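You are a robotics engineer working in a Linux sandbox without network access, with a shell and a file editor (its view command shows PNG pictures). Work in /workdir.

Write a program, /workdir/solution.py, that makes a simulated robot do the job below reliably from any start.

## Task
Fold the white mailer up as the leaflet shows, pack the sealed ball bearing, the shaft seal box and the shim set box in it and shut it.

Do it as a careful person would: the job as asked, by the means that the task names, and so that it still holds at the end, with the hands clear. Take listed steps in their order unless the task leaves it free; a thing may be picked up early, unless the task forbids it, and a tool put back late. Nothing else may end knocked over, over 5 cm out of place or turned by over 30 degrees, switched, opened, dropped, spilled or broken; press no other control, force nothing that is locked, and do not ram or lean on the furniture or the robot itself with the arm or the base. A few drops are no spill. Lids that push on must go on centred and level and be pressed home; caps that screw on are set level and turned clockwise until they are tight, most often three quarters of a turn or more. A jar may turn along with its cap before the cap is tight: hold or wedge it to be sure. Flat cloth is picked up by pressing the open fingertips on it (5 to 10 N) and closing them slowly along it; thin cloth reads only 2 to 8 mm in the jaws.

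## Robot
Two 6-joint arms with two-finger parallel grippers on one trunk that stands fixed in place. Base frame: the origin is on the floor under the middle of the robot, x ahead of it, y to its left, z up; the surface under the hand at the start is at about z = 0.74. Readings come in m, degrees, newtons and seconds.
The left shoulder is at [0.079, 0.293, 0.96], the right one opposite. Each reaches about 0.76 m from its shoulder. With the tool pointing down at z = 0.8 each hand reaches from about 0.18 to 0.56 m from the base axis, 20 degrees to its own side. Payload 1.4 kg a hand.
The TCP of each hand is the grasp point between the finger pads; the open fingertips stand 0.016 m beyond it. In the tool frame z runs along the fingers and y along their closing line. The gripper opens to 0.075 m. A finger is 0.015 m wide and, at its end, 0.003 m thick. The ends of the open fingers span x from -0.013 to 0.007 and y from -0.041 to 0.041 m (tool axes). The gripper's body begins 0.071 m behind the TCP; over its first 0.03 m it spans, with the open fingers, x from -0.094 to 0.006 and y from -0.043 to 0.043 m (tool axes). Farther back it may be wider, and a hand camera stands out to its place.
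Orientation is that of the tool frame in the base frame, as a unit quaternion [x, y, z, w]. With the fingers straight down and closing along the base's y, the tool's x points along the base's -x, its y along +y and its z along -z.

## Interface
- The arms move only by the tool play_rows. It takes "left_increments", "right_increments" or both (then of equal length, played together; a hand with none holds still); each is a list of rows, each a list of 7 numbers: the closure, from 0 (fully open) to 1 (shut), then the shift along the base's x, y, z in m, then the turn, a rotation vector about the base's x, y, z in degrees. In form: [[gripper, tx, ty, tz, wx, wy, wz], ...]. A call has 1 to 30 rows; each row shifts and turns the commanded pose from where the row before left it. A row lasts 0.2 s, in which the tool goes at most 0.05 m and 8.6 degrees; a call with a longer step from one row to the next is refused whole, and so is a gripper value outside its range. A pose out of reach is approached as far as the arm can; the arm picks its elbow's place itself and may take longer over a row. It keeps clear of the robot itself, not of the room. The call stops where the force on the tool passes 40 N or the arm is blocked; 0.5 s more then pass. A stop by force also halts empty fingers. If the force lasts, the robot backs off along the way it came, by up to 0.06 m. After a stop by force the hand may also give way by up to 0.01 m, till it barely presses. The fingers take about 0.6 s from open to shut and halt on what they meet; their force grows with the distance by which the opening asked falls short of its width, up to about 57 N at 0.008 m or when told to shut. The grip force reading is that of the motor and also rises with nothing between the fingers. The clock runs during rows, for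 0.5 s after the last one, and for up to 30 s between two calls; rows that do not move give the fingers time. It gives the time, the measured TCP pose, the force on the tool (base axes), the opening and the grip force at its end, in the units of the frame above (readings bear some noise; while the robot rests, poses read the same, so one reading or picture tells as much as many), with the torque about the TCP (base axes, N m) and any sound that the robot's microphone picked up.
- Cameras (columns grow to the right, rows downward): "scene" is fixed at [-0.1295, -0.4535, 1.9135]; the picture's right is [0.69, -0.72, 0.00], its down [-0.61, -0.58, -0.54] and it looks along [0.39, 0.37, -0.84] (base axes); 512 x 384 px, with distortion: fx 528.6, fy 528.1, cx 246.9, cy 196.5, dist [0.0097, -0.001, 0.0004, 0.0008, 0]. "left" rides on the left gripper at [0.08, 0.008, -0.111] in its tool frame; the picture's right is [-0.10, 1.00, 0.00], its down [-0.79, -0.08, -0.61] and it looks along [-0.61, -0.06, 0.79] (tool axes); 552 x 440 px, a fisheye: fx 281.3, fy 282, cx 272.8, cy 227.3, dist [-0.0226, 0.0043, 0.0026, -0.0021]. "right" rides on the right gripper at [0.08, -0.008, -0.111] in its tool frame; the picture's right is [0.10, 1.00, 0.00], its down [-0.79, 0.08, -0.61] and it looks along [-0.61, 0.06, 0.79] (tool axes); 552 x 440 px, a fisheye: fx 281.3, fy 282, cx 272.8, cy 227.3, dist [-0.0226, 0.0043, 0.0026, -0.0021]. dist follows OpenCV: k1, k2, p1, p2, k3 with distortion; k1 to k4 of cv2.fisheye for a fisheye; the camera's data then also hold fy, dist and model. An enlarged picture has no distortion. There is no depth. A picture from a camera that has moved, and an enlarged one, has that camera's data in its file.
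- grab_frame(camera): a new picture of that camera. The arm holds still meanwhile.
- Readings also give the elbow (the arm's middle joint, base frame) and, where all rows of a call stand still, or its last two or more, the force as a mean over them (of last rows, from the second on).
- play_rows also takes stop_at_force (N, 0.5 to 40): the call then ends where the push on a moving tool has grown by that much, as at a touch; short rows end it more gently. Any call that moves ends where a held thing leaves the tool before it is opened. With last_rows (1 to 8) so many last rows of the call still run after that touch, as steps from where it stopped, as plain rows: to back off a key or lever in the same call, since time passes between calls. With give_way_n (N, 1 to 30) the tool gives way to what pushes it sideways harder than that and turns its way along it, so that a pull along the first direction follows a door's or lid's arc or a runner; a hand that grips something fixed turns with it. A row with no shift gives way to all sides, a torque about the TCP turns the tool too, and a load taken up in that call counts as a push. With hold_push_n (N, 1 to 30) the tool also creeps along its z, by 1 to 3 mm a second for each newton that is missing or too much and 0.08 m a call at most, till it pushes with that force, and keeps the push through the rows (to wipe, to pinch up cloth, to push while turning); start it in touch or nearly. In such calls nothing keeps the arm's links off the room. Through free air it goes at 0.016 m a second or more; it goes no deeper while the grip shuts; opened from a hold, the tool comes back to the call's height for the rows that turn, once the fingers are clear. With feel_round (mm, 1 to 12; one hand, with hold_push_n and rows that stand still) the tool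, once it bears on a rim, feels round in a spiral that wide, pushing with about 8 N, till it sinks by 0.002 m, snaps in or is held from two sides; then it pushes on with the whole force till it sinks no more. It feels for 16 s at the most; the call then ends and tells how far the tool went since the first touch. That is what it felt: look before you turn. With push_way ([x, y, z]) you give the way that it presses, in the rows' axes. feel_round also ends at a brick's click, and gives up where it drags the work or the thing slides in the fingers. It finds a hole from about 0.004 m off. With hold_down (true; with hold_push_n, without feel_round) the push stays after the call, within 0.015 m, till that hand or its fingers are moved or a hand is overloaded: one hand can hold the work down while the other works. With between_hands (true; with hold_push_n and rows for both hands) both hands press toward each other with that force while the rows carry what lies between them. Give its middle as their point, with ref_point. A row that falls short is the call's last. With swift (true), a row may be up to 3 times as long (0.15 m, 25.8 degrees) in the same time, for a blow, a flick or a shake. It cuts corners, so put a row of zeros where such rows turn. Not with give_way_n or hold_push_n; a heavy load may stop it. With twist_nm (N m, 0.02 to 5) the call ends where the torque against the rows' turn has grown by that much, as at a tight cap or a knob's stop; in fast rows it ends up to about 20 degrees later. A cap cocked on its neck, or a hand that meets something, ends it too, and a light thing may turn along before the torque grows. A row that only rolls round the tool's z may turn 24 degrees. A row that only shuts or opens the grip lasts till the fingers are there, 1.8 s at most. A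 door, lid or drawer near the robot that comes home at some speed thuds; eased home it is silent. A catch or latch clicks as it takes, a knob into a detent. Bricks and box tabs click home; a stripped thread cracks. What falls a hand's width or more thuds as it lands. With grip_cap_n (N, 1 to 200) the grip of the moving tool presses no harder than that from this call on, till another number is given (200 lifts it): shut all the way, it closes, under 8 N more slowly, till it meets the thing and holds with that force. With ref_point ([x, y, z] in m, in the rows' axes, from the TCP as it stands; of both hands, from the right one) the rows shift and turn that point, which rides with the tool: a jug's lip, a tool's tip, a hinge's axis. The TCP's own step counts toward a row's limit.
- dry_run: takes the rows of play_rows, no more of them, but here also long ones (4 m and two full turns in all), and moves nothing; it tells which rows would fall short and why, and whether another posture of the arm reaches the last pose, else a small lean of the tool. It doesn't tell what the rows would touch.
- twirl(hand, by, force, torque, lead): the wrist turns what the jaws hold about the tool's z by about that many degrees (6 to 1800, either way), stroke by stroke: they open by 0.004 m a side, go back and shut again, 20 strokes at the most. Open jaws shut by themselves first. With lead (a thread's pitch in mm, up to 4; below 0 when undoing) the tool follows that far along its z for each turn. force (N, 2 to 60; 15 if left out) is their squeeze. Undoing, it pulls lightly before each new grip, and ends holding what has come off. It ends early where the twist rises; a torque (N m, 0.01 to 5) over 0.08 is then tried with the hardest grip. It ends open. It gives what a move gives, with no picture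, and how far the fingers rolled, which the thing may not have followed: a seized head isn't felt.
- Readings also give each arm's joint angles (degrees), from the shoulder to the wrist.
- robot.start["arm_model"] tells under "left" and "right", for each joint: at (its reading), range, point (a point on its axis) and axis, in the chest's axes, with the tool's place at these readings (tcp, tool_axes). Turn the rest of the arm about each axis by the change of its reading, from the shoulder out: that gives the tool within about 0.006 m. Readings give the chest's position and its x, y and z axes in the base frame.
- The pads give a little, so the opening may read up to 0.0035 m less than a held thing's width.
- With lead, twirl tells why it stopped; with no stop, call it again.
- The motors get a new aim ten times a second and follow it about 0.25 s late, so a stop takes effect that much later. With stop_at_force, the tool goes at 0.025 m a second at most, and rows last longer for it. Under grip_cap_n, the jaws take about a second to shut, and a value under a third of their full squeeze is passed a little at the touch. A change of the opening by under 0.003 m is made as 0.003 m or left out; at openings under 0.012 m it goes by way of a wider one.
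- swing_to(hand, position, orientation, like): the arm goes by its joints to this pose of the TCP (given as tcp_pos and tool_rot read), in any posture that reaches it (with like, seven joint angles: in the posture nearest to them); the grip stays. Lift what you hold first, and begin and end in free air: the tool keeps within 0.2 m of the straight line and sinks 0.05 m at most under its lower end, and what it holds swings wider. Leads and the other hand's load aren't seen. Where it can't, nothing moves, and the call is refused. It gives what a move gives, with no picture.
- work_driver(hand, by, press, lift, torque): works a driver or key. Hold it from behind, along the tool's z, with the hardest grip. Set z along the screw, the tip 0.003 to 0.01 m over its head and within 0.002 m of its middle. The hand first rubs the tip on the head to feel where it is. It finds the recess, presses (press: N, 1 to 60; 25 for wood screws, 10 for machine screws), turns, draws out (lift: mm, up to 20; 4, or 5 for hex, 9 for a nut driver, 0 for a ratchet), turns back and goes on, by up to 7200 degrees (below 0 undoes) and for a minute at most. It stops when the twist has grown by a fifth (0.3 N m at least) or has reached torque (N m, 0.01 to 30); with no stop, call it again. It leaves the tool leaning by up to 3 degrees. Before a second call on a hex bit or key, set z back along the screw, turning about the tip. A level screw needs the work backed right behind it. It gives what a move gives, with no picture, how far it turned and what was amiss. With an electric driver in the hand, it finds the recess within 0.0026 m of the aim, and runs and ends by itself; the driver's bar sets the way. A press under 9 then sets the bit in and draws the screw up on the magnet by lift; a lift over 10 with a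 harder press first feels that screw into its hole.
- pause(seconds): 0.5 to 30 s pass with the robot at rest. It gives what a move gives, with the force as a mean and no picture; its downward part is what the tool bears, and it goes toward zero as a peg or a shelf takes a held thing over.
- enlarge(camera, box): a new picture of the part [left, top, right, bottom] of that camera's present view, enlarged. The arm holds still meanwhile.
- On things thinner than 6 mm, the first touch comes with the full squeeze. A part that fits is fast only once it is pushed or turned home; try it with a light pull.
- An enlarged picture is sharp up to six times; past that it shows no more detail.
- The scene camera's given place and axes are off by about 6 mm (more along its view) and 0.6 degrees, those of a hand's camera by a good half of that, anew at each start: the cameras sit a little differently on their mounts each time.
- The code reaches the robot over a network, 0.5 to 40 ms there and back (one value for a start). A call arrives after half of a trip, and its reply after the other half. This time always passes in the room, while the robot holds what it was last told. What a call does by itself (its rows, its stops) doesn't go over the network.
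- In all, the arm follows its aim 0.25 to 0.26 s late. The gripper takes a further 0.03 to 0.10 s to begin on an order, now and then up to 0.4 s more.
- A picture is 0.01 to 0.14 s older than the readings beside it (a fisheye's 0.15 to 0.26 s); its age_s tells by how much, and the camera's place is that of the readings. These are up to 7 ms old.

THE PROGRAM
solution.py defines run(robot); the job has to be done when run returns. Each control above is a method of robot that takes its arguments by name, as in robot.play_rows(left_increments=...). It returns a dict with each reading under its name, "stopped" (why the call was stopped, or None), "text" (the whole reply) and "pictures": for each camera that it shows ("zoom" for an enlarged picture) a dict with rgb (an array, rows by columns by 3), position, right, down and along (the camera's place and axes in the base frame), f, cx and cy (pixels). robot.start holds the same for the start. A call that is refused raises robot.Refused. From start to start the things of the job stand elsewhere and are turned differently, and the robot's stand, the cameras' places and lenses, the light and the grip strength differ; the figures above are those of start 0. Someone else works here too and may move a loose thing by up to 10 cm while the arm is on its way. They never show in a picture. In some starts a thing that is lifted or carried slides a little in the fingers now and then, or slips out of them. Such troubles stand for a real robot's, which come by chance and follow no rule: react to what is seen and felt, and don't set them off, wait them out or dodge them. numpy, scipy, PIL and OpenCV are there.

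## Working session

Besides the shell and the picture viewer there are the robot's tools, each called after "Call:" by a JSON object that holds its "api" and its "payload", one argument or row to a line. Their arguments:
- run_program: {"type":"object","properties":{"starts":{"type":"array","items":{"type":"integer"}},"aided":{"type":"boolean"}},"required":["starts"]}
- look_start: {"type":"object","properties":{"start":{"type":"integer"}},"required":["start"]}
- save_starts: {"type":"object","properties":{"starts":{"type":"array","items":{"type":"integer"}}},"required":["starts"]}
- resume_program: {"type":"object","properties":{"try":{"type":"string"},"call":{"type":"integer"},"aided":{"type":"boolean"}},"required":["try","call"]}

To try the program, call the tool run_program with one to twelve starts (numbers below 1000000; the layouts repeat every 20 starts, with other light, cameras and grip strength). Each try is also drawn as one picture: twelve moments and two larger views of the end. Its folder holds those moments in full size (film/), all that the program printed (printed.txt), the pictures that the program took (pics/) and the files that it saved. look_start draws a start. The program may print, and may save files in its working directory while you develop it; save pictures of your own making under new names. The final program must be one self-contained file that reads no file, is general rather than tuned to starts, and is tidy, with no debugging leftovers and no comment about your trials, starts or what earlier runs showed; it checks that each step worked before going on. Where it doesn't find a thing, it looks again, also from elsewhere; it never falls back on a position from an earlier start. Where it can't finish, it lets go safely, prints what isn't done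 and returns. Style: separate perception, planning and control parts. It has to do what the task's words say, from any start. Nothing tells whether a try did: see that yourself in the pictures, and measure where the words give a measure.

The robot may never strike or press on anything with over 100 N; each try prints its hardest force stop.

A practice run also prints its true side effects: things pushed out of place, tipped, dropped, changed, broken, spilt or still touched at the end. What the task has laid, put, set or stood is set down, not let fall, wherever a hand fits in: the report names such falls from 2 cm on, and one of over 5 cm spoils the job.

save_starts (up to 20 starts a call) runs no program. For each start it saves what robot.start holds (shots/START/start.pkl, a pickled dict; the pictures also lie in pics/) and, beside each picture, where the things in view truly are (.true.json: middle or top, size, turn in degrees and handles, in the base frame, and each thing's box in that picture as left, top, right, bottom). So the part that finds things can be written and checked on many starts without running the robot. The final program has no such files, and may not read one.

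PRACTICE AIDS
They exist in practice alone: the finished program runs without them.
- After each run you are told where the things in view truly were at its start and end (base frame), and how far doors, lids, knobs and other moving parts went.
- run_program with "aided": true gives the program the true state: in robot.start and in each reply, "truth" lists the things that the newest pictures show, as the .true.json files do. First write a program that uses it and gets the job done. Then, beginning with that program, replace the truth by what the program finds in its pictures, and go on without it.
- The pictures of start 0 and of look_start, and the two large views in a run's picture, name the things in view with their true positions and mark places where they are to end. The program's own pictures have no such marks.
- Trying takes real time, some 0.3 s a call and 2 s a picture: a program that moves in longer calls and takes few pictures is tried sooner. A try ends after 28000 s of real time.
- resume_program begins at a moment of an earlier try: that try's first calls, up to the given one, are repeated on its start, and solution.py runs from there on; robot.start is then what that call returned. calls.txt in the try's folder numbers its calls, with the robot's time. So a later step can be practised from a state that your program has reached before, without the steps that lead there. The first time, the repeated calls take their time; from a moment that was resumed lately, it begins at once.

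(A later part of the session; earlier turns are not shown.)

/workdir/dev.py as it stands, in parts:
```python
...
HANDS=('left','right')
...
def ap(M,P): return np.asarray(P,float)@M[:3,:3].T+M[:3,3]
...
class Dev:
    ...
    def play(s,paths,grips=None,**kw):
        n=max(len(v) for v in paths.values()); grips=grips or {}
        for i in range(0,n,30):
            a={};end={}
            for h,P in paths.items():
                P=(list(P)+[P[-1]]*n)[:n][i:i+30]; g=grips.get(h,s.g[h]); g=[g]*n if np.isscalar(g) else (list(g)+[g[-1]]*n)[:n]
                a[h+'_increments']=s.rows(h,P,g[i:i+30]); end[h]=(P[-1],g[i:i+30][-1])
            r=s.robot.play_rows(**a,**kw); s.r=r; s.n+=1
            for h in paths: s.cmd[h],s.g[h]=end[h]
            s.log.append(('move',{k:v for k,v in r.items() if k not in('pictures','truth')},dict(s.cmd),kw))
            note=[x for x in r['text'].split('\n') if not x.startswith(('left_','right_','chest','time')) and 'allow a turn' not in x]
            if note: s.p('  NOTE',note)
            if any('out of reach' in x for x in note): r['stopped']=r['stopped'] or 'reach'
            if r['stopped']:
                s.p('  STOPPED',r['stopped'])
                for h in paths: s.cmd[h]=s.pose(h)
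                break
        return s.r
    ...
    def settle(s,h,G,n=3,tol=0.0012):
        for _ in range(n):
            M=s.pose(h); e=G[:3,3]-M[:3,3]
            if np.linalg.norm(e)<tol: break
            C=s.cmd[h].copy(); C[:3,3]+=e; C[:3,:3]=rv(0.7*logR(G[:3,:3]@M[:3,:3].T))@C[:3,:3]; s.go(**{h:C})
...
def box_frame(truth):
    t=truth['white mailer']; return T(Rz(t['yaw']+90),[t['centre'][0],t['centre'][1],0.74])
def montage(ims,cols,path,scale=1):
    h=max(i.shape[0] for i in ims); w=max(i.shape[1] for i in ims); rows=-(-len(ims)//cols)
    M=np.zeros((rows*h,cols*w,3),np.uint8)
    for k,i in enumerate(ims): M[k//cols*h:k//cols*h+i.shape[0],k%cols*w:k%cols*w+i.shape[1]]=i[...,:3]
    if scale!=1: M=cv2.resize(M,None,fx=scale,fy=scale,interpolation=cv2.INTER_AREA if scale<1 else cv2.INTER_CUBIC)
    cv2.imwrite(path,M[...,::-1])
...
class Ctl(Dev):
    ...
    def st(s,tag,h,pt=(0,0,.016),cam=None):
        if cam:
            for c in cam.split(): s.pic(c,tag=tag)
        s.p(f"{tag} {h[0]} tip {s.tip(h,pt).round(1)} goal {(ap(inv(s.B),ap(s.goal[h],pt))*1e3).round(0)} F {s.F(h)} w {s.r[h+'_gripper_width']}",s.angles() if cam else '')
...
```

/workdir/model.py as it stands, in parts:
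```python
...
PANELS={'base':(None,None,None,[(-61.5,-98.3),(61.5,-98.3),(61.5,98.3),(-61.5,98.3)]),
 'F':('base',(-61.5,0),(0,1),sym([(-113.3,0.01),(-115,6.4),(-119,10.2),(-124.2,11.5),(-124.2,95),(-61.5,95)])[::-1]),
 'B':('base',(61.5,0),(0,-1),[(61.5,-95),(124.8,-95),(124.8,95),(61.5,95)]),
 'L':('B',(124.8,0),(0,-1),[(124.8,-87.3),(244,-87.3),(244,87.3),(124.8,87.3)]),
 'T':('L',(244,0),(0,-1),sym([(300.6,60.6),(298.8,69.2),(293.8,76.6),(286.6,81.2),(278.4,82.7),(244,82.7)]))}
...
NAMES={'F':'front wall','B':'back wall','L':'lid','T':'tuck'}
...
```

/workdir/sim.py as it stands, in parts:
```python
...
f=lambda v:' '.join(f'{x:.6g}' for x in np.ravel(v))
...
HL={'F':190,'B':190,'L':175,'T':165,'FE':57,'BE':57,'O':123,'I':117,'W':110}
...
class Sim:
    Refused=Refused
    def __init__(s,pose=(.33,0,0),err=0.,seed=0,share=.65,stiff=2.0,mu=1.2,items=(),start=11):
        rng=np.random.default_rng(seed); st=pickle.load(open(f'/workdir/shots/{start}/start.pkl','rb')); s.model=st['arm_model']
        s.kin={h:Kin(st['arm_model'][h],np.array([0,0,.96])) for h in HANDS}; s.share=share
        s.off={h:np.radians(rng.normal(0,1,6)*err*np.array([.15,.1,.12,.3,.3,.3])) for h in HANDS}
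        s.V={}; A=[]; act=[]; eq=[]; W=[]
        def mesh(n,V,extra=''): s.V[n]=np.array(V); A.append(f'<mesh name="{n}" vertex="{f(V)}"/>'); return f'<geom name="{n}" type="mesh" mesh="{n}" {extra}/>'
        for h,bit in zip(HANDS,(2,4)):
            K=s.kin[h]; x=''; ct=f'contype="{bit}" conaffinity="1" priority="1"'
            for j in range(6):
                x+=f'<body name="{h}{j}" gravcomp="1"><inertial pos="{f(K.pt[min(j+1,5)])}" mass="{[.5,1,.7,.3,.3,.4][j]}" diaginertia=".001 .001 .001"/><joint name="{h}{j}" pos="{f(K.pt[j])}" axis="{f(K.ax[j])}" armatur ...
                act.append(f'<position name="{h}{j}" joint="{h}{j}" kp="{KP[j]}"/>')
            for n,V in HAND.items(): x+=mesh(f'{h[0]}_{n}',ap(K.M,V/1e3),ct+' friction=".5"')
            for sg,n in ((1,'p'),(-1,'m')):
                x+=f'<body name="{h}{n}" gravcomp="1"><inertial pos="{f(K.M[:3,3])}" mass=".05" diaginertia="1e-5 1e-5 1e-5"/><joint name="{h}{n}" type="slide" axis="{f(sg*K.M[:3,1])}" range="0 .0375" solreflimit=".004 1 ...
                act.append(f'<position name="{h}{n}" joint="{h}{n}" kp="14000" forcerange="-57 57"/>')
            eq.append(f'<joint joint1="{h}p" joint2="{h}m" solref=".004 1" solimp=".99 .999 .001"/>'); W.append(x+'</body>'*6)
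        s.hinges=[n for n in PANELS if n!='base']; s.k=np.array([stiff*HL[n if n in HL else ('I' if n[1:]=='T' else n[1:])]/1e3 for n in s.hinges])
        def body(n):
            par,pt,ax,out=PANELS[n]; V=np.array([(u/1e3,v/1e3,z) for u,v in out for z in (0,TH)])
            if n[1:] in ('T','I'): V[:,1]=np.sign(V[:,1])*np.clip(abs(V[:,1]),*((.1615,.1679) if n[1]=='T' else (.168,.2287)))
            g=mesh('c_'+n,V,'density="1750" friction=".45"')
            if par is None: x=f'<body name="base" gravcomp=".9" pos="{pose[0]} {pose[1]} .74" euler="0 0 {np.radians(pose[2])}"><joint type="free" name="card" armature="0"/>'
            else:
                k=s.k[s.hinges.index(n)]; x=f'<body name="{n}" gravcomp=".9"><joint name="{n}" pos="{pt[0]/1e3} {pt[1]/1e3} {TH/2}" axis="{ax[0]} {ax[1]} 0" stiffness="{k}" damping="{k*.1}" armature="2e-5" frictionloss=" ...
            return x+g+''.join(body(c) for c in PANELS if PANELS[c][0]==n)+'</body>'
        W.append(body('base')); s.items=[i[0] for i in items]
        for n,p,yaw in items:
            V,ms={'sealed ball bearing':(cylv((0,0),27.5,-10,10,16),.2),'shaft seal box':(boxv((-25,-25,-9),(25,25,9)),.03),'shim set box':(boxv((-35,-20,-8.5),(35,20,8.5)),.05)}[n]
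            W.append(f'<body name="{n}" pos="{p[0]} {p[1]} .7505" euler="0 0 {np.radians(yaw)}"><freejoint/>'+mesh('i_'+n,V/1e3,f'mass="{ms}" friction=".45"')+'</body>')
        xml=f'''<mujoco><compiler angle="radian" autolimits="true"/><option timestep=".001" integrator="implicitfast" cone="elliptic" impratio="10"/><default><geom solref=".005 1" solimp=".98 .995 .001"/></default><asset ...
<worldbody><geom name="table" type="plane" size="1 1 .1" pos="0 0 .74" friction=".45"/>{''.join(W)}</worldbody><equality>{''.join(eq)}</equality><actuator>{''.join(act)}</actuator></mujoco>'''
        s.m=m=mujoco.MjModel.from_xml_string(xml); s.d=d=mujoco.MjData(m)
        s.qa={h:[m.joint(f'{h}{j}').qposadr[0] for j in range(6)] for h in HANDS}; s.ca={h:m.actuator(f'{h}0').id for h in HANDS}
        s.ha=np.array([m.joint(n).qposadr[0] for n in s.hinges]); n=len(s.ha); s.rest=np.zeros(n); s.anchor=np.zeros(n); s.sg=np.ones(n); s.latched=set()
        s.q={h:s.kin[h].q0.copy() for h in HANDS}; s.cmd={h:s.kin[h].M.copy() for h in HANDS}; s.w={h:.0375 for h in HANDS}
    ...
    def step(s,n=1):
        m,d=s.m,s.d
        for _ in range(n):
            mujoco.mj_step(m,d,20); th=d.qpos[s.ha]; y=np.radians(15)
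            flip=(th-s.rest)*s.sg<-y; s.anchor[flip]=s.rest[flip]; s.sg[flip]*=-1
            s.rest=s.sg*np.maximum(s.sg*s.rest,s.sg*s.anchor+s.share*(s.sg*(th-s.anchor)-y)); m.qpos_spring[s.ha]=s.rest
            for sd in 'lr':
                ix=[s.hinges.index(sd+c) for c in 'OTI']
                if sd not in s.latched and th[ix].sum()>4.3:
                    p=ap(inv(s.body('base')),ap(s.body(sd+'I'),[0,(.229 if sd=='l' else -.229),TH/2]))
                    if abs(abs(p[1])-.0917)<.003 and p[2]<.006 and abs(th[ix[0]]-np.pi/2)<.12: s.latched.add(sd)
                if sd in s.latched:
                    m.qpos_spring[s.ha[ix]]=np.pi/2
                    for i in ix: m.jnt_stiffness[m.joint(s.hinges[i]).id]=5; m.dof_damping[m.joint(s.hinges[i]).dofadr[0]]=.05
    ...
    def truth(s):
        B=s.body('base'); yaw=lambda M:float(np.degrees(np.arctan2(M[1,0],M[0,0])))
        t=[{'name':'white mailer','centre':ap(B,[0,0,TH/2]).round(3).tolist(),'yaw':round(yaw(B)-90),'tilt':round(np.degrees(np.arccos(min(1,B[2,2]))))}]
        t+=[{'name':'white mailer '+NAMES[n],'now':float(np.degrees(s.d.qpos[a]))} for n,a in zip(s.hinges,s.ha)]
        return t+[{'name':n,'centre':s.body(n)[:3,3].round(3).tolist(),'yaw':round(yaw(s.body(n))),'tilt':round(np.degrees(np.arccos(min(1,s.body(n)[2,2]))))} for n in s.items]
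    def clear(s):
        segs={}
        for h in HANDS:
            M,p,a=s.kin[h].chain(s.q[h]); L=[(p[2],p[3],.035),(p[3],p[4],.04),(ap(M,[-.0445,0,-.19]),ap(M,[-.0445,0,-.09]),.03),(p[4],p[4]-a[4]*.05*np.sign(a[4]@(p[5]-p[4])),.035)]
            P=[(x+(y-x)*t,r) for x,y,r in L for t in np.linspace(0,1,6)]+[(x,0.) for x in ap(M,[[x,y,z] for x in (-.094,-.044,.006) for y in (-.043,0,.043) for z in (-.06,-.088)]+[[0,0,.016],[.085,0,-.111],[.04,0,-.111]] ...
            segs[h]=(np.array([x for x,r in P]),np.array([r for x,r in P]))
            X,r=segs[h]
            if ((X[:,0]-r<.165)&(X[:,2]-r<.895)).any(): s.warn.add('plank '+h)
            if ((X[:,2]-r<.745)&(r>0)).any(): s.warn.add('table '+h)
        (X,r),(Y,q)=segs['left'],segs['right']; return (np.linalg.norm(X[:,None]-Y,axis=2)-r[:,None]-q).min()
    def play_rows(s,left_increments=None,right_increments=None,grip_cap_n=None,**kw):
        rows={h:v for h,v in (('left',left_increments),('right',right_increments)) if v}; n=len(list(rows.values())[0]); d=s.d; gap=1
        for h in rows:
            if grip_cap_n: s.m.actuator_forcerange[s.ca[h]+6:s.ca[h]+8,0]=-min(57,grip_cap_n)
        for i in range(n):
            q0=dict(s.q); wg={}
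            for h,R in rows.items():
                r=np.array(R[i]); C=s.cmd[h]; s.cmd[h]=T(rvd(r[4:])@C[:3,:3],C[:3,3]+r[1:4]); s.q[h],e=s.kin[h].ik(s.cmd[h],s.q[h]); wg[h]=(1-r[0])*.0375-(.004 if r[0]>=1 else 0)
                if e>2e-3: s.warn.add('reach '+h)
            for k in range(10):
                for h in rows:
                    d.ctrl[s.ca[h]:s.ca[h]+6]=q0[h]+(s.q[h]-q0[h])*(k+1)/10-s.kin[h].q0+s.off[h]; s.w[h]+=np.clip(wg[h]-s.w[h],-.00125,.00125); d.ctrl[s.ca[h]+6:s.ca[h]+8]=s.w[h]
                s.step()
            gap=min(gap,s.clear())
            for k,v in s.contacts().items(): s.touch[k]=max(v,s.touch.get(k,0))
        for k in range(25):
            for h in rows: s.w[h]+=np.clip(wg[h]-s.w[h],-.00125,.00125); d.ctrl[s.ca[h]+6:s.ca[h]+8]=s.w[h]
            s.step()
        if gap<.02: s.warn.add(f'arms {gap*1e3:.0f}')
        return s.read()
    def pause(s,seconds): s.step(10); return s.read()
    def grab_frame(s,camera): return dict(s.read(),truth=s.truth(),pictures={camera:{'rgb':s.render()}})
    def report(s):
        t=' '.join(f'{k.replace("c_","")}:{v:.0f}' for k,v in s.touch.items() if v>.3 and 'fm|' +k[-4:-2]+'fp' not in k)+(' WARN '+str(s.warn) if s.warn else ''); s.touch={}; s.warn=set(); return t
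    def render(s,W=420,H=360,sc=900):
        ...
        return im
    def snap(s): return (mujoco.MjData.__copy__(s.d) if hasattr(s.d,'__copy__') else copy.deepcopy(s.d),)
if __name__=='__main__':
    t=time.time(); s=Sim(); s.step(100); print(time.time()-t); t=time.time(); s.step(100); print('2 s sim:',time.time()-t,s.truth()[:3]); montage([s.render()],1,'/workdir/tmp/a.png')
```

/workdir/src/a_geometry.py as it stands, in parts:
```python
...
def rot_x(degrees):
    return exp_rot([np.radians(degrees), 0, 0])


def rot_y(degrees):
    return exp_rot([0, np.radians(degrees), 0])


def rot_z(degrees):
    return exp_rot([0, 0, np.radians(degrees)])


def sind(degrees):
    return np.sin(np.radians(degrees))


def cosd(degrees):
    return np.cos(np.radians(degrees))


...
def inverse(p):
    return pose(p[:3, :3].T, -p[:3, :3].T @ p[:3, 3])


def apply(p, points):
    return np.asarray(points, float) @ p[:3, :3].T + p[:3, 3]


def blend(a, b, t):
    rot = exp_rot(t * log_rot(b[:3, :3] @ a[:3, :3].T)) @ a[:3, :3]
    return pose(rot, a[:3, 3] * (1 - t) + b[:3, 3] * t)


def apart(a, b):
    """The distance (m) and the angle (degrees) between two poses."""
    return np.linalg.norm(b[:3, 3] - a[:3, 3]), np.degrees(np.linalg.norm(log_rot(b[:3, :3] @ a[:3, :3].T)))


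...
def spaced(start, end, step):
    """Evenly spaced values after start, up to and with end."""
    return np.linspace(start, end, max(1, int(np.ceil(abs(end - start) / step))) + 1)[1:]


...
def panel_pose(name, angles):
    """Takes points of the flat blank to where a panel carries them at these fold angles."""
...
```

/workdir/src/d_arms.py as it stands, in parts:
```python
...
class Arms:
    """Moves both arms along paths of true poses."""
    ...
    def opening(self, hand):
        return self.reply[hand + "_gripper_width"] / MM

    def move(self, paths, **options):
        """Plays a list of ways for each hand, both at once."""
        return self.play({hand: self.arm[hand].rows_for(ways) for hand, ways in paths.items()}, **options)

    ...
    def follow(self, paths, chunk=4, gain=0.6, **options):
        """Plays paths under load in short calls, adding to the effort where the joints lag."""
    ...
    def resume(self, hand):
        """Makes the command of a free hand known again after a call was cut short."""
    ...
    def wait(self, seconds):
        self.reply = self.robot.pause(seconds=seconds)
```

```bash
cd /workdir && cat > src/c_plan.py <<'E'
# ======================================================================================
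# Planning
# ======================================================================================

OPEN = 75.0
DOWN = np.diag([-1.0, 1.0, -1.0])
MIRROR = np.diag([1.0, -1.0, 1.0, 1.0])
TIP = (1, 0, 16)
CORNER = (7, 0, 16)
U, V, Z = np.eye(3)

# One leg of a path: the pose, jaw opening (mm) and load (N, N m) to end with (None: as they are),
# the longest step (mm), the least number of rows, and whether to go by the joints.
Way = namedtuple("Way", "pose gap load step rows free", defaults=(None, None, None, 25, 1, False))
NO_LOAD = np.zeros(6)


def tool(yaw=0, out=0, lean=0):
    """The right hand pointing down, turned by yaw, with its wrist out to its side and leaning toward the robot."""
    return rot_y(-lean) @ rot_x(out) @ rot_z(yaw) @ DOWN


def spot(panel, angles, u, v, z=CARD / 2):
    """Where a point of the flat blank is at these fold angles (mm)."""
    return apply(panel_pose(panel, angles), np.array([u, v, z]) * MM) / MM


def crease_moment(length, angle):
    """What it takes to bend a crease of that length (mm) by an angle from its rest, in N m."""
    return 1.2 * length * MM * np.clip(angle / 20, -1, 1)


def ramp(x, *pairs):
    return np.interp(x, *zip(*pairs))


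class Station:
    """Paths on the mailer. They are written for the right hand and mirrored for the left."""

    def __init__(self, frame, hand):
        self.frame = frame
        self.flip = MIRROR if hand == "left" else np.eye(4)

    def pose(self, rot, place, point=TIP, carrier=np.eye(4)):
        """The pose that has a point of the tool at a place, perhaps on a panel that carries it."""
        local = pose(rot, (np.array(place, float) - rot @ np.array(point, float)) * MM)
        return self.frame @ self.flip @ carrier @ local @ self.flip

    def way(self, rot, place, point=TIP, carrier=np.eye(4), push=None, at=None, twist=(0, 0, 0), **options):
        """A leg to that pose. The tool pushes (N) at its point, or at another place, and twists (N m)."""
        goal = self.pose(rot, place, point, carrier)
        if push is not None:
            frame = self.frame @ self.flip
            force = frame[:3, :3] @ np.array(push, float)
            where = apply(carrier, np.array(place) * MM) if at is None else np.array(at) * MM
            torque = frame[:3, :3] @ np.array(twist, float) * np.linalg.det(self.flip)
            options["load"] = np.r_[force, np.cross(apply(frame, where) - goal[:3, 3], force) + torque]
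        return Way(goal, **options)

    # ---- Holding the card down

    def hold(self, u, v, rot, force):
        """The way above a place, and the ways to press on it."""
        place = np.array([u, v, CARD])
        return (self.way(rot, place + 12 * Z, CORNER, gap=0),
                [self.way(rot, place, CORNER, step=5), self.way(rot, place, CORNER, push=-force * Z, rows=3)])

    # ---- Lifting a flat panel by the friction of one finger's face on its edge

    def edge_lift(self, rot, point, gap, edge, inward, angles, lift):
        """The way beside the edge, the ways to bear on it, and the ways up along edge(angle)."""
        beside = edge(0) * [1, 1, 0] - 11 * inward
        bear = [self.way(rot, beside - 3 * Z, point, step=4),
                self.way(rot, beside + 12 * inward - 2 * Z, point, step=3, push=7 * inward)]
        rise = [self.way(rot, edge(a), point, step=5, push=ramp(a, (10, 7), (60, 3)) * inward + lift * cosd(a) ** 2 * Z)
                for a in angles]
        return self.way(rot, beside + 8 * Z, point, gap=gap), bear, rise

    def wing_lift(self):
        rot, point = tool(0, 12, 20), (7, -15, 16)

        def edge(angle, radius=53.9):
            return spot("right lid wing", {"right lid wing": angle}, 190, -86.8 - radius)

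        over = [self.way(rot, edge(a, r) - 1.3 * V, point, step=5, push=2 * V) for a, r in ((72, 47), (85, 45), (98, 45))]
        away = [self.way(rot, edge(a, r), point, step=12, load=NO_LOAD) for a, r in ((70, 46), (40, 52), (35, 75))]
        return *self.edge_lift(rot, point, 30, edge, V, spaced(0, 62, 5), 1.5), over, away

    def front_lift(self):
        point = (7, 20, 16)

        def edge(angle, radius=62.7, z=CARD / 2):
            return spot("front wall", {"front wall": angle}, -61.5 - radius, -70, z)

        def way(angle, force):
            radius = ramp(angle, (62, 62), (85, 50))
            return self.way(rot, edge(angle, radius, 0), point, step=8, push=force * (sind(angle) * U + cosd(angle) * Z))

        rot = tool(90, 35, 12)
        over = [way(a, 4) for a in spaced(62, 152, 6)]
        back = [way(a, ramp(a, (90, 0), (150, 4))) for a in spaced(152, 80, 9)]
        away = [self.way(rot, edge(70, 55, 0), point, load=NO_LOAD, rows=2), self.way(rot, edge(70, 85, 0), point)]
        return *self.edge_lift(rot, point, 40, edge, U, spaced(0, 62, 5), 2.5), over, back + away

    def side_lift(self):
        point = (7, -15, 16)

        def edge(angle, radius=60.9, z=CARD / 2):
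            top = ramp(angle, (0, 0), (30, 26), (85, 40))
            angles = {"right outer wall": angle, "right wall top": top / 2, "right inner wall": top / 2}
            return spot("right inner wall", angles, 0, -168 - radius, z)

        def way(angle, **options):
            rot = tool(0, ramp(angle, (45, 12), (85, 30)), 8)
            return self.way(rot, edge(angle, ramp(angle, (36, 60), (50, 48)), 0), point, step=12, **options)

        over = [way(a, push=2 * V) for a in spaced(36, 86, 5)]
        away = [way(a, load=NO_LOAD) for a in (70, 55, 40)] + [self.way(tool(0, 12, 8), edge(36, 80), point)]
        return *self.edge_lift(tool(0, 12, 8), point, 30, edge, V, spaced(0, 36, 2.5), 1.0), over, away

    # ---- The back wall, carried by the lid's wing with the lid folding back

    def on_wing(self, back, lid, wing, depth=17, effort=0, **options):
        wall, top = effort * crease_moment(190, back), effort * crease_moment(175, lid)
        carrier = panel_pose("right lid wing", {"back wall": back, "lid": lid, "right lid wing": wing})
        return self.way(rot_z(4) @ tool(0, 90), [170, -86.8 - depth, CARD / 2], carrier=carrier,
                        push=(cosd(back) * Z - sind(back) * U) * (wall - top) / 0.063, twist=-top * V,
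                        at=[61.5 + 63 * cosd(back), -60, 63 * sind(back)], **options)

    def back_fold(self, wing):
        def lid(back):
            return ramp(back, (40, 0), (75, -32), (152, -108))

        reach = [self.on_wing(0, 0, wing + 8, 85, gap=24), self.on_wing(0, 0, wing + 3, 58), self.on_wing(0, 0, wing, step=8)]
        over = [self.on_wing(b, lid(b), ramp(b, (0, wing), (45, 35)), effort=1, step=15) for b in spaced(0, 152, 5)]
        back = [self.on_wing(152 - 66 * t, -108 + 52 * t, 35, effort=1 - t, step=15) for t in spaced(0, 1, 0.1)]
        away = [Way(load=NO_LOAD, rows=2), Way(gap=34, rows=3), self.on_wing(86, -56, 35, 85, step=15)]
        return reach, over, back, away

    # ---- Flaps that are pinched and twisted

    def ear_twist(self, wall, wall_angle, start):
        """The ways onto an ear from above, in to the fold, back and off."""
        sign, lean = (-1, 0) if wall == "front" else (1, 12)
        rot = np.array([[0, 0, -sign], [-sign, 0, 0], [0, 1, 0]]) @ rot_y(-lean)
        ear = f"right {wall} ear"

        def way(angle, height=44, effort=0, **options):
            carrier = panel_pose(ear, {wall + " wall": wall_angle, ear: angle})
            return self.way(rot, [sign * (61.5 + height), -94.8 - 38, CARD / 2], carrier=carrier, push=0 * Z,
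                            twist=-sign * effort * crease_moment(57, angle) * Z, **options)

        first = max(start, 5)
        return ([way(first, 80, gap=26), way(first, step=10)], [way(a, effort=1) for a in spaced(first, 152, 6.4)],
                [way(a, effort=(a - 88) / 64) for a in spaced(152, 88, 6.4)],
                [Way(load=NO_LOAD), Way(gap=24, rows=2), way(88, 85, step=15)])

    # ---- A side wall rolled in: one finger folds the inner wall down while the other backs the outer wall

    def side_roll(self, outer, top):
        def way(outer, top, lift=0, effort=0, **options):
            angles = {"right outer wall": outer, "right wall top": top / 2, "right inner wall": top / 2}
            tip = spot("right inner wall", angles, -8, -168 - 45, -lift)
            out = ramp(outer + top, (105, 58), (180, 20), (225, 7), (262, -2))
            gap = np.clip((tip[1] + 99.6) / cosd(out), 7, 56) if top >= 90 else ramp(top, (20, 24), (70, 54))
            normal = panel_pose("right inner wall", angles)[:3, 2]
            push = effort * 3 * normal * ramp(top, (100, 1), (150, 0)) + effort * ramp(top, (90, 0), (150, -3)) * Z
            return self.way(tool(0, out, 8), tip, (1, gap / 2, 16), gap=gap, push=push, **options)

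        reach = [way(outer, top, 30), way(outer, top, 5, step=10)]
        rise = [way(outer + (90 - outer) * t, top + (30 - top) * t, effort=0.5, step=15) for t in spaced(0, 1, 0.15)]
        return reach, rise + [way(90, t, effort=1, step=10) for t in spaced(30, 180, 6)]
E
cat > src/e_job.py <<'E'
PARK = {hand: Station(np.eye(4), hand).pose(tool(30, 10), [330, -240, 960]) for hand in HANDS}
SLANT = tool(90, 30)
SET_TIME = 6


class Job:
    """The steps of the job."""

    def __init__(self, arms, eyes):
        self.arms = arms
        self.eyes = eyes

    def station(self, hand):
        return Station(self.eyes.frame, hand)

    def route(self, hand, way, height=105):
        """The ways up from where the hand is, across above that height (mm) and down to a pose."""
        level = self.eyes.frame[2, 3] + height * MM
        up, over = self.arms.aim(hand).copy(), way.pose.copy()
        for p in (up, over):
            p[2, 3] += max(0, level - apply(p, np.array(TIP) * MM)[2])
        return [Way(up, load=NO_LOAD), Way(over, gap=way.gap, free=True, step=40), way]

    def go(self, ways, height=105):
        """Brings free hands to the ends of these ways."""
        self.arms.move({hand: self.route(hand, way, height) for hand, way in ways.items()})
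        self.arms.settle(*ways)

    def park(self, *hands):
        self.arms.move({hand: self.route(hand, Way(PARK[hand])) for hand in hands})
        for hand in hands:
            self.arms.resume(hand)

    def hold(self, hand, u, v, rot=SLANT, force=18, other=None, height=105):
        """Presses the card down with one hand, while the other goes to its own start."""
        above, press = self.station(hand).hold(u, v, rot, force)
        self.go({hand: above, **({OTHER[hand]: other} if other else {})}, height)
        self.arms.move({hand: press})

    def let_go(self, *hands):
        lifted = {hand: pose(place=[0, 0, 0.015]) @ self.arms.aim(hand) for hand in hands}
        self.arms.move({hand: [Way(load=NO_LOAD, rows=3), Way(lifted[hand], step=8)] for hand in hands})

    def lift_edge(self, hand, beside, bear, rise):
        self.arms.move({hand: bear})
        self.arms.move({hand: rise})

    def raise_wing(self):
        hand = "right"
        beside, bear, rise, over, away = self.station(hand).wing_lift()
        self.hold("left", 185, -60, tool(90, 38, 10), 15, beside, 50)
        self.lift_edge(hand, beside, bear, rise)
        self.arms.move({hand: over})
        self.arms.move({hand: away})
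        self.let_go("left")

    def fold_back_wall(self):
        hand = "right"
        reach, over, back, away = self.station(hand).back_fold(self.eyes.angles["right lid wing"])
        self.hold("left", -18, -45, tool(90, 30, 10), other=reach[0], height=60)
        self.arms.move({hand: reach[1:]})
        self.arms.settle(hand)
        self.arms.move({hand: [Way(gap=0, rows=3)]})
        self.arms.follow({hand: over})
        self.arms.follow({hand: [Way(rows=8)] * 3}, chunk=1)
        self.arms.follow({hand: back})
        self.arms.move({hand: away})
        self.let_go("left")

    def drag(self, goal, u=0, v=150):
        """Slides the blank to a pose under a fingertip of each hand."""
        start, rot = self.eyes.frame, tool(40, 0, 5)
        holds = {hand: self.station(hand).hold(u, -v, rot, 7) for hand in HANDS}
        self.go({hand: holds[hand][0] for hand in HANDS})
        self.arms.move({hand: holds[hand][1] for hand in HANDS})
        distance, angle = apart(start, goal)
        paths = {hand: [] for hand in HANDS}
        for t in spaced(0, 1, 1 / max(3, distance / 0.012, angle / 3)):
            for hand in HANDS:
                paths[hand].append(Station(blend(start, goal, t), hand).hold(u, -v, rot, 7)[1][1]._replace(rows=1))
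        self.arms.follow({hand: paths[hand] + [Way(rows=2)] * 5 for hand in HANDS})
        self.let_go(*HANDS)

    def fold_front_wall(self):
        hand = "right"
        beside, bear, rise, over, back = self.station(hand).front_lift()
        self.hold("left", 15, -45, other=beside, force=20)
        self.lift_edge(hand, beside, bear, rise)
        self.arms.follow({hand: over})
        self.arms.follow({hand: [Way(rows=8)] * 3}, chunk=1)
        self.arms.move({hand: back})
        self.let_go("left")

    def fold_ears(self, hand):
        self.hold(OTHER[hand], 0, -195, tool(30, 0, 0), 8)
        for wall in ("front", "back"):
            angles = self.eyes.angles
            reach, over, back, away = self.station(hand).ear_twist(wall, angles[wall + " wall"], angles[f"{hand} {wall} ear"])
            self.go({hand: reach[0]})
            self.arms.move({hand: reach[1:] + [Way(gap=0, rows=3)]})
            self.arms.follow({hand: over}, chunk=8)
            self.arms.follow({hand: [Way(rows=12)] * 2}, chunk=1)
            self.arms.move({hand: back + away})
        self.let_go(OTHER[hand])

    def raise_side(self, hand):
        beside, bear, rise, over, away = self.station(hand).side_lift()
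        self.hold(OTHER[hand], 0, -45, other=beside, force=20)
        self.lift_edge(hand, beside, bear, rise)
        self.arms.move({hand: over})
        self.arms.move({hand: away})

    def roll_side(self, hand):
        angles = self.eyes.angles
        reach, roll = self.station(hand).side_roll(angles[hand + " outer wall"], angles[hand + " wall top"] + angles[hand + " inner wall"])
        self.arms.move({hand: [reach[0]._replace(free=True), reach[1]]})
        self.arms.settle(hand)
        self.arms.follow({hand: roll})
        self.arms.move({hand: [Way(gap=0, rows=4)]})
        up = pose(place=[0, 0, 0.07]) @ self.arms.aim(hand)
        self.arms.move({hand: [Way(load=NO_LOAD), Way(gap=22, rows=3), Way(up)]})
        self.let_go(OTHER[hand])
E
cat > lab.py <<'E'
"""dev harness: loads src/ parts, adds truth-based eyes, logging, checkpoints"""
import sys,glob,pickle,os,time,copy,inspect
sys.path.insert(0,'/workdir')
for _f in sorted(glob.glob('/workdir/src/[a-z]_*.py')): exec(compile(open(_f).read(),_f,'exec'),globals())
import dev
np.set_printoptions(precision=0,suppress=True,linewidth=170,floatmode='fixed')
AB=lambda n:''.join(w[0] for w in n.split()).upper()
class Tap:
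    """wraps the robot: counts calls, logs notes and pictures"""
    def __init__(s,robot,out=None):
        s.robot=robot; s.Refused=robot.Refused; s.start=dict(robot.start); s.n=0; s.log=[]; s.truth={}; s.sim=bool(robot.start.get('sim')); s.tag=''; s.last=s.start
        s.f=out or (sys.stdout if s.sim else open('log.txt','w')); s.resumed=s.start['time']>1 and not s.sim; s.seen={}
        s.upd(s.start)
    def p(s,*a): print(*a,file=s.f,flush=True)
    def upd(s,r):
        for t in r.get('truth') or []:
            n=t['name'].replace('white mailer ','').replace('tuck flap','tuck'); s.truth[n]=t; s.seen[n]=r['time']
    def __getattr__(s,name):
        if name.startswith('__'): raise AttributeError(name)
        def call(**k):
            r=getattr(s.robot,name)(**k); s.n+=1; s.upd(r); lite={a:b for a,b in r.items() if a not in('pictures','truth')}
            if name in('grab_frame','enlarge'): s.log.append(('pic',k['camera'],dict(list(r['pictures'].values())[0]),r.get('truth'),s.last,s.tag))
            elif name!='dry_run':
                s.last=lite; s.log.append(('move',lite,name,s.tag))
                note=[x for x in r['text'].split('\n') if x and not x.startswith(('left_','right_','chest','time')) and 'allow a turn' not in x]
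                if note or r['stopped']: s.p('  NOTE',s.n,r['stopped'],str(note)[:300],[(a,b) for a,b in r.items() if 'sound' in a])
            return r
        return call
    def angles(s,before=None):
        t=s.truth['white mailer']; now={AB(n):round(x['now']) for n,x in sorted(s.truth.items()) if 'now' in x}
        now['box']=f"{t['centre'][0]*1e3:.0f},{t['centre'][1]*1e3:.0f},{t['centre'][2]*1e3-741:.0f},y{(t['yaw']+270)%360-180:.0f},t{t['tilt']:.0f}"
        for n in ('sealed ball bearing','shaft seal box','shim set box'):
            if n in s.truth:
                p=apply(inverse(dev.box_frame(s.truth)),s.truth[n]['centre'])/MM
                if abs(p[0])<70 and abs(p[1])<100: now[n.split()[1]]=f"{p[0]:.0f},{p[1]:.0f},{p[2]:.0f}"
        old=before if before is not None else {}
        ch={k:v for k,v in now.items() if (v!=old.get(k) if isinstance(v,str) else abs(v-old.get(k,0))>1.5)}; old.update(ch)
        return ' '.join(f'{k}={v}' for k,v in ch.items())
    def save(s):
        if s.sim:
            ims=[]
            for l in s.log:
                if l[0]=='pic' and l[2]['rgb'] is not None: im=l[2]['rgb'].copy(); cv2.putText(im,l[5],(4,16),0,.5,(255,255,0),1); ims.append(im)
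            if ims: dev.montage(ims[::max(1,-(-len(ims)//12))][-12:],4,'/workdir/tmp/a.png',.85)
        else: pickle.dump((s.start,s.log),open('log.pkl','wb'))
_jf=Arm.joints_for; WORST={}
def _jf2(s,goal,near):
    q,m=_jf(s,goal,near)
    if m>1.5e-3 and m>WORST.get(s.hand,(0,))[0]: WORST[s.hand]=(round(float(m),3),np.degrees(q).round().astype(int).tolist())
    return q,m
Arm.joints_for=_jf2
class TruthEyes:
    def __init__(s,tap): s.tap=tap; s.read()
    def read(s):
        s.frame=dev.box_frame(s.tap.truth); s.angles={n:s.tap.truth.get(n,{}).get('now',0.) for n in PANELS if n!='floor'}
        s.items={n:pose(rot_z(t['yaw']),t['centre']) for n,t in s.tap.truth.items() if n in('sealed ball bearing','shaft seal box','shim set box')}
    def look(s,*cams):
        if s.tap.sim: s.tap.upd(dict(truth=s.tap.robot.truth(),time=0))
        else:
            for c in cams or ('scene','left','right'): s.tap.grab_frame(camera=c)
        s.read()
class Lab:
    """runs stages of the Job with per-call logging"""
    def __init__(s,robot,start_no=11,off=dev.OFF11,watch=None,out=None):
        s.tap=Tap(robot,out); s.arms=Arms(s.tap); s.done=[]; s.no=start_no; s.shown={}; s.watch=watch; s.draw=False; s.quiet=False; s.name=''
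        if s.tap.sim: SAG[:]=0
        else:
            for h in HANDS: s.arms.arm[h].offset=np.radians(off[h])
        if s.tap.resumed:
            c=pickle.load(open(f"/workdir/ck/{start_no}_{s.key(s.tap.start)}.pkl",'rb')); s.restore(c); s.tap.upd(s.tap.start)
        s.eyes=TruthEyes(s.tap); s.job=Job(s.arms,s.eyes); play=s.arms.play
        def logged(rows,**k):
            ok=play(rows,**k); fr=[f for f in inspect.stack(0) if f.filename.endswith(('e_job.py','exp.py'))]
            if not any(f.function=='settle' for f in inspect.stack(0)[:3]): s.see(f'{fr[0].function}:{fr[0].lineno}' if fr else '',list(rows),fr[0].function if fr else '')
            return ok
        s.arms.play=logged
    def key(s,r): return '%.1f_%d'%(r['time'],abs(round(1e3*(r['left_tcp_pos'][0]+3*r['right_tcp_pos'][1]))))
    def state(s): return dict(arms={h:{k:v for k,v in s.arms.arm[h].__dict__.items() if k!='chain'} for h in HANDS},done=list(s.done),truth=s.tap.truth,n=s.tap.n,reply=s.tap.last)
    def restore(s,c):
        for h in HANDS: s.arms.arm[h].__dict__.update(c['arms'][h])
        s.done=c['done']; s.tap.truth=c['truth']; s.tap.n=c['n']; s.arms.reply=c['reply']
    def see(s,tag,hands,fn):
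        s.tap.tag=tag; a=s.arms; t=lambda P:apply(inverse(s.eyes.frame)@P,np.array(TIP)*MM)/MM; moving=fn in('go','park','let_go','hold')
        if s.tap.sim:
            s.tap.upd(dict(truth=s.tap.robot.truth(),time=0))
            if s.draw and not moving: s.tap.grab_frame(camera='scene')
        elif s.watch and not moving: s.tap.grab_frame(camera=s.watch if s.watch!='other' else OTHER[hands[0]])
        rep=s.tap.robot.report() if s.tap.sim else ''; i=lambda v:','.join(f'{x:.0f}' for x in v+.001)
        line=f"[{s.tap.n}] {tag.split(':')[-1] if not moving else fn} "+' '.join(f"{h[0]}({i(t(a.where(h)))}) e({i(t(a.where(h))-t(a.aim(h)))}) w{a.opening(h):.0f}" for h in hands)+' '+s.tap.angles(s.shown)+' '+rep+(f' REACH {WORST}' if WORST else '')
        if not s.quiet or WORST or 'WARN' in rep: s.tap.p(line)
        WORST.clear()
    def stage(s,name,fn,*a):
        if name in s.done: return
        s.tap.p('--',name); fn(*a); s.done.append(name); s.tap.tag=name+' end'; s.eyes.look(); os.makedirs('/workdir/ck',exist_ok=True)
        if not s.tap.sim:
            s.arms.wait(.5); pickle.dump(s.state(),open(f"/workdir/ck/{s.no}_{s.key(s.arms.reply)}.pkl",'wb'))
        else: pickle.dump((s.state(),s.tap.robot.snap()),open(f'/workdir/ck/sim_{name}.pkl','wb'))
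        s.tap.p(f'== {name} done: call {s.tap.n} t={s.arms.reply["time"]:.0f}',s.tap.angles())
E
python3 - <<'E'
s=open('/workdir/sim.py').read()
# constant-moment creases: stiffness falls as the crease is broken in
s=s.replace("share=.65,stiff=2.0,mu=1.2","share=.62,stiff=1.3,mu=1.2")
s=s.replace("s.k=np.array([stiff*HL[n if n in HL else ('I' if n[1:]=='T' else n[1:])]/1e3 for n in s.hinges])","s.M0=np.array([stiff*HL[n if n in HL else ('I' if n[1:]=='T' else n[1:])]/1e3 for n in s.hinges]); s.k=s.M0/np.radians(20); s.emax=np.full(len(s.k),np.radians(20))")
s=s.replace("""m.qpos_spring[s.ha]=s.rest
""","""m.qpos_spring[s.ha]=s.rest
            s.emax=np.maximum(s.emax,abs(th-s.rest)); k=s.M0*(.75+.25*s.emax/np.radians(45))/s.emax; m.jnt_stiffness[s.hj]=k; m.dof_damping[s.hd]=k*.1; m.dof_frictionloss[s.hd]=k*.06
""")
s=s.replace("n=len(s.ha); s.rest","s.hj=np.array([m.joint(n).id for n in s.hinges]); s.hd=m.jnt_dofadr[s.hj]; n=len(s.ha); s.rest")
s=s.replace("y=np.radians(15)","y=np.radians(17)")
s=s.replace("</worldbody><equality>","</worldbody><contact>{''.join(f'<exclude body1=\"base\" body2=\"{a}{b}\"/>' for a in 'lr' for b in ('FE','BE'))}</contact><equality>")
s=s.replace("[[0,0,.016],[.085,0,-.111],[.04,0,-.111]])]","[[0,0,.016],[.04,0,-.111]])]+[(ap(M,[.082,0,-.111]),.014)]")
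s=s.replace("if ((X[:,2]-r<.745)&(r>0)).any()","if ((X[:,2]-r<.745)&(r>.02)).any()")
s=s.replace("if gap<.02:","if gap<.03:")
a=s.index("    def snap(s)"); b=s.index("if __name__")
s=s[:a]+'''    KEEP=('rest','anchor','sg','latched','emax','q','cmd','w')
    def snap(s): return copy.deepcopy(dict(qpos=s.d.qpos,qvel=s.d.qvel,ctrl=s.d.ctrl,time=s.d.time,**{k:getattr(s,k) for k in s.KEEP}))
    def load(s,c):
        s.d.qpos[:]=c['qpos']; s.d.qvel[:]=c['qvel']; s.d.ctrl[:]=c['ctrl']; s.d.time=c['time']
        for k in s.KEEP: setattr(s,k,c[k])
        s.m.qpos_spring[s.ha]=s.rest; mujoco.mj_forward(s.m,s.d)
    def swing_to(s,hand,position,orientation,like=None): return s.read()
'''+s[b:]
s=s.replace("'white mailer '+NAMES[n]","'white mailer '+NAMES[n]")
s=s.replace("""k.replace("c_","")}:{v:.0f}' for k,v in s.touch.items() if v>.3""","""k.replace("c_","").replace("base","b").replace("table","tb").replace("_f","")}:{v:.0f}' for k,v in s.touch.items() if v>.5""")
open('/workdir/sim.py','w').write(s)
E
cat > exp.py <<'E'
from lab import *
def stages(L):
    J=L.job
    return [('wing',J.raise_wing),('back',J.fold_back_wall),('drag',lambda:J.drag(pose(place=[.365,0,.74]))),('front',J.fold_front_wall),
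            ('earsR',J.fold_ears,'right'),('earsL',J.fold_ears,'left'),('liftR',J.raise_side,'right'),('rollR',J.roll_side,'right'),('liftL',J.raise_side,'left'),('rollL',J.roll_side,'left')]
UPTO=None; WATCH='other'
def run(robot):
    L=Lab(robot,watch=WATCH)
    try:
        for n,f,*a in stages(L):
            L.stage(n,f,*a)
            if n==UPTO: break
    finally: L.tap.save()
ITEMS=[('sealed ball bearing',(.477,.334),0),('shaft seal box',(.584,-.193),-78),('shim set box',(.42,-.291),17)]
if __name__=='__main__':
    import sim,argparse
    p=argparse.ArgumentParser(); p.add_argument('first'); p.add_argument('last',nargs='?'); p.add_argument('-q',action='store_true'); p.add_argument('-v',default='-35,30'); a=p.parse_args()
    S=sim.Sim(pose=(.331,0,0),items=ITEMS); S.view=eval(a.v); L=Lab(S); L.draw=not a.q; L.quiet=a.q; st=stages(L); names=[s[0] for s in st]; i=names.index(a.first); j=names.index(a.last or a.first)
    if i:
        c,d=pickle.load(open(f'/workdir/ck/sim_{names[i-1]}.pkl','rb')); S.load(d); L.restore(c); L.eyes.look(); L.tap.angles(L.shown)
    try:
        for n,f,*k in st[i:j+1]: L.stage(n,f,*k)
    finally: L.tap.save()
E
time python3 exp.py wing back 2>&1 | cut -c1-200
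```

```text
-- wing
[1] go l(183,58,14) e(-2,3,-4) w-0 r(193,-141,9) e(-2,-3,-4) w30 box=331,-0,0,y0,t0 
[5] hold l(184,54,7) e(-0,-1,1) w-0  L|lm:15
[7] 45 r(194,-126,6) e(-1,-1,3) w30 box=331,0,0,y0,t0 L|lm:17 rm|tb:6 rW|rm:7
[9] 46 r(197,-78,63) e(3,19,9) w30 RLW=24 L|lm:17 rW|rm:7
[11] 53 r(194,-52,55) e(-0,15,4) w30  L|lm:16
[13] 54 r(195,-135,50) e(1,-2,1) w30  L|lm:16
[14] let_go l(185,54,24) e(1,-2,2) w-0  L|lm:15
== wing done: call 14 t=20 RLW=24 box=331,0,0,y0,t0
-- back
[15] go l(-21,41,15) e(-3,1,-3) w-0 r(169,-161,44) e(-1,-3,-2) w24  
[19] hold l(-19,40,6) e(-0,1,0) w-0  b|lm:18
[21] 61 r(181,-113,28) e(11,-10,20) w24 RLW=28 b|lm:21 i_shaft seal box|rm:5 i_shaft seal box|r_palm:13
[26] 63 r(186,-104,20) e(16,-2,12) w2 BW=4 RLW=25 box=333,2,0,y1,t0 b|lm:28 i_shaft seal box|r_palm:22 rW|rm:59 i_shaft seal box|rm:6 rW|rp:55 WARN {'table right'}
[28] 64 r(177,-101,35) e(17,0,-10) w2 BW=0 L=22 RLW=32 box=332,2,0,y1,t0 b|lm:34 i_shaft seal box|r_palm:4 rW|rp:58 rW|rm:60 WARN {'table right'}
[30] 64 r(157,-101,72) e(18,0,-5) w2 BW=19 RLW=37 b|lm:30 rW|rp:55 rW|rm:60
[32] 64 r(138,-103,96) e(17,-2,3) w2 BW=42 L=4 box=331,2,0,y0,t0 b|lm:29 rW|rp:59 rW|rm:69
[34] 64 r(119,-104,109) e(18,-4,8) w2 BW=60 L=-11 box=330,2,0,y0,t0 b|lm:34 rW|rp:53 rW|rm:61
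[36] 64 r(99,-104,116) e(20,-4,14) w2 BW=78 L=-27 RLW=35 b|lm:28 rW|rp:54 rW|rm:61
[38] 64 r(39,-104,80) e(-19,-3,-15) w2 BW=149 LBE=-14 L=-110 RBE=-14 RLW=37 box=329,3,0,y-1,t0 b|lm:34 rW|rp:58 rW|rm:62 rBE|rO:1 WARN {'plank right'}
[40] 64 r(29,-103,64) e(-12,-3,-18) w2 BW=166 LBE=-25 LLW=2 L=-125 RBE=-28 RLW=35 box=328,3,0,y-1,t0 b|lm:34 rW|rp:56 rW|rm:62 lBE|lO:50 rBE|rO:26 B|lW:6 lBE|lW:8 WARN {'plank right'}
[42] 64 r(24,-103,61) e(-7,-3,-9) w2 BW=170 LBE=-27 LLW=6 RBE=-31 box=328,3,0,y-2,t0 b|lm:31 rW|rp:56 rW|rm:61 B|lW:20 lBE|lW:14 lBE|lO:73 rBE|rO:23 WARN {'plank right'}
[44] 65 r(22,-102,60) e(-9,-1,-9) w2 LBE=-30 LLW=9 RLW=33 box=328,5,0,y-3,t0 b|lm:50 rW|rp:66 rW|rm:67 B|lW:27 lBE|lW:11 lBE|lO:63 rBE|rO:20 WARN {'plank right'}
[46] 65 r(19,-100,60) e(-13,0,-10) w2 RLW=31 box=327,6,0,y-5,t0 b|lm:51 rW|rp:58 rW|rm:68 B|lW:19 lBE|lW:3 lBE|lO:32 rBE|rO:18 WARN {'plank right'}
[48] 65 r(16,-100,60) e(-15,1,-10) w2 BW=168 box=326,6,0,y-6,t0 b|lm:53 rW|rp:59 rW|rm:67 B|lW:11 lBE|lW:3 lBE|lO:26 rBE|rO:17 WARN {'plank right'}
[50] 66 r(34,-102,81) e(-20,-1,-7) w2 BW=141 LBE=-10 LLW=2 L=-105 RBE=-11 box=325,6,0,y-7,t0 b|lm:34 rW|rp:59 rW|rm:62 lBE|lO:14 rBE|rO:12
[52] 66 r(63,-100,94) e(-21,1,-3) w2 BW=117 LBE=-8 LLW=0 L=-85 box=329,8,0,y-6,t0 b|lm:32 rW|rp:57 rW|rm:62
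[54] 66 r(88,-99,99) e(-13,2,4) w2 BW=99 L=-69 box=331,9,0,y-5,t0 b|lm:26 rW|rp:56 rW|rm:60
[56] 67 r(81,-157,130) e(0,-1,1) w34 BW=95 L=-66 RBE=-9 RLW=24 box=332,9,0,y-5,t0 b|lm:33 rW|rp:78 rW|rm:67
[57] let_go l(-11,47,21) e(8,7,0) w-0  b|lm:19
== back done: call 57 t=57 BW=95 LBE=-8 L=-66 RBE=-9 RLW=24 box=332,9,0,y-5,t0
real	0m18.106s
user	0m15.615s
sys	0m0.328s
```

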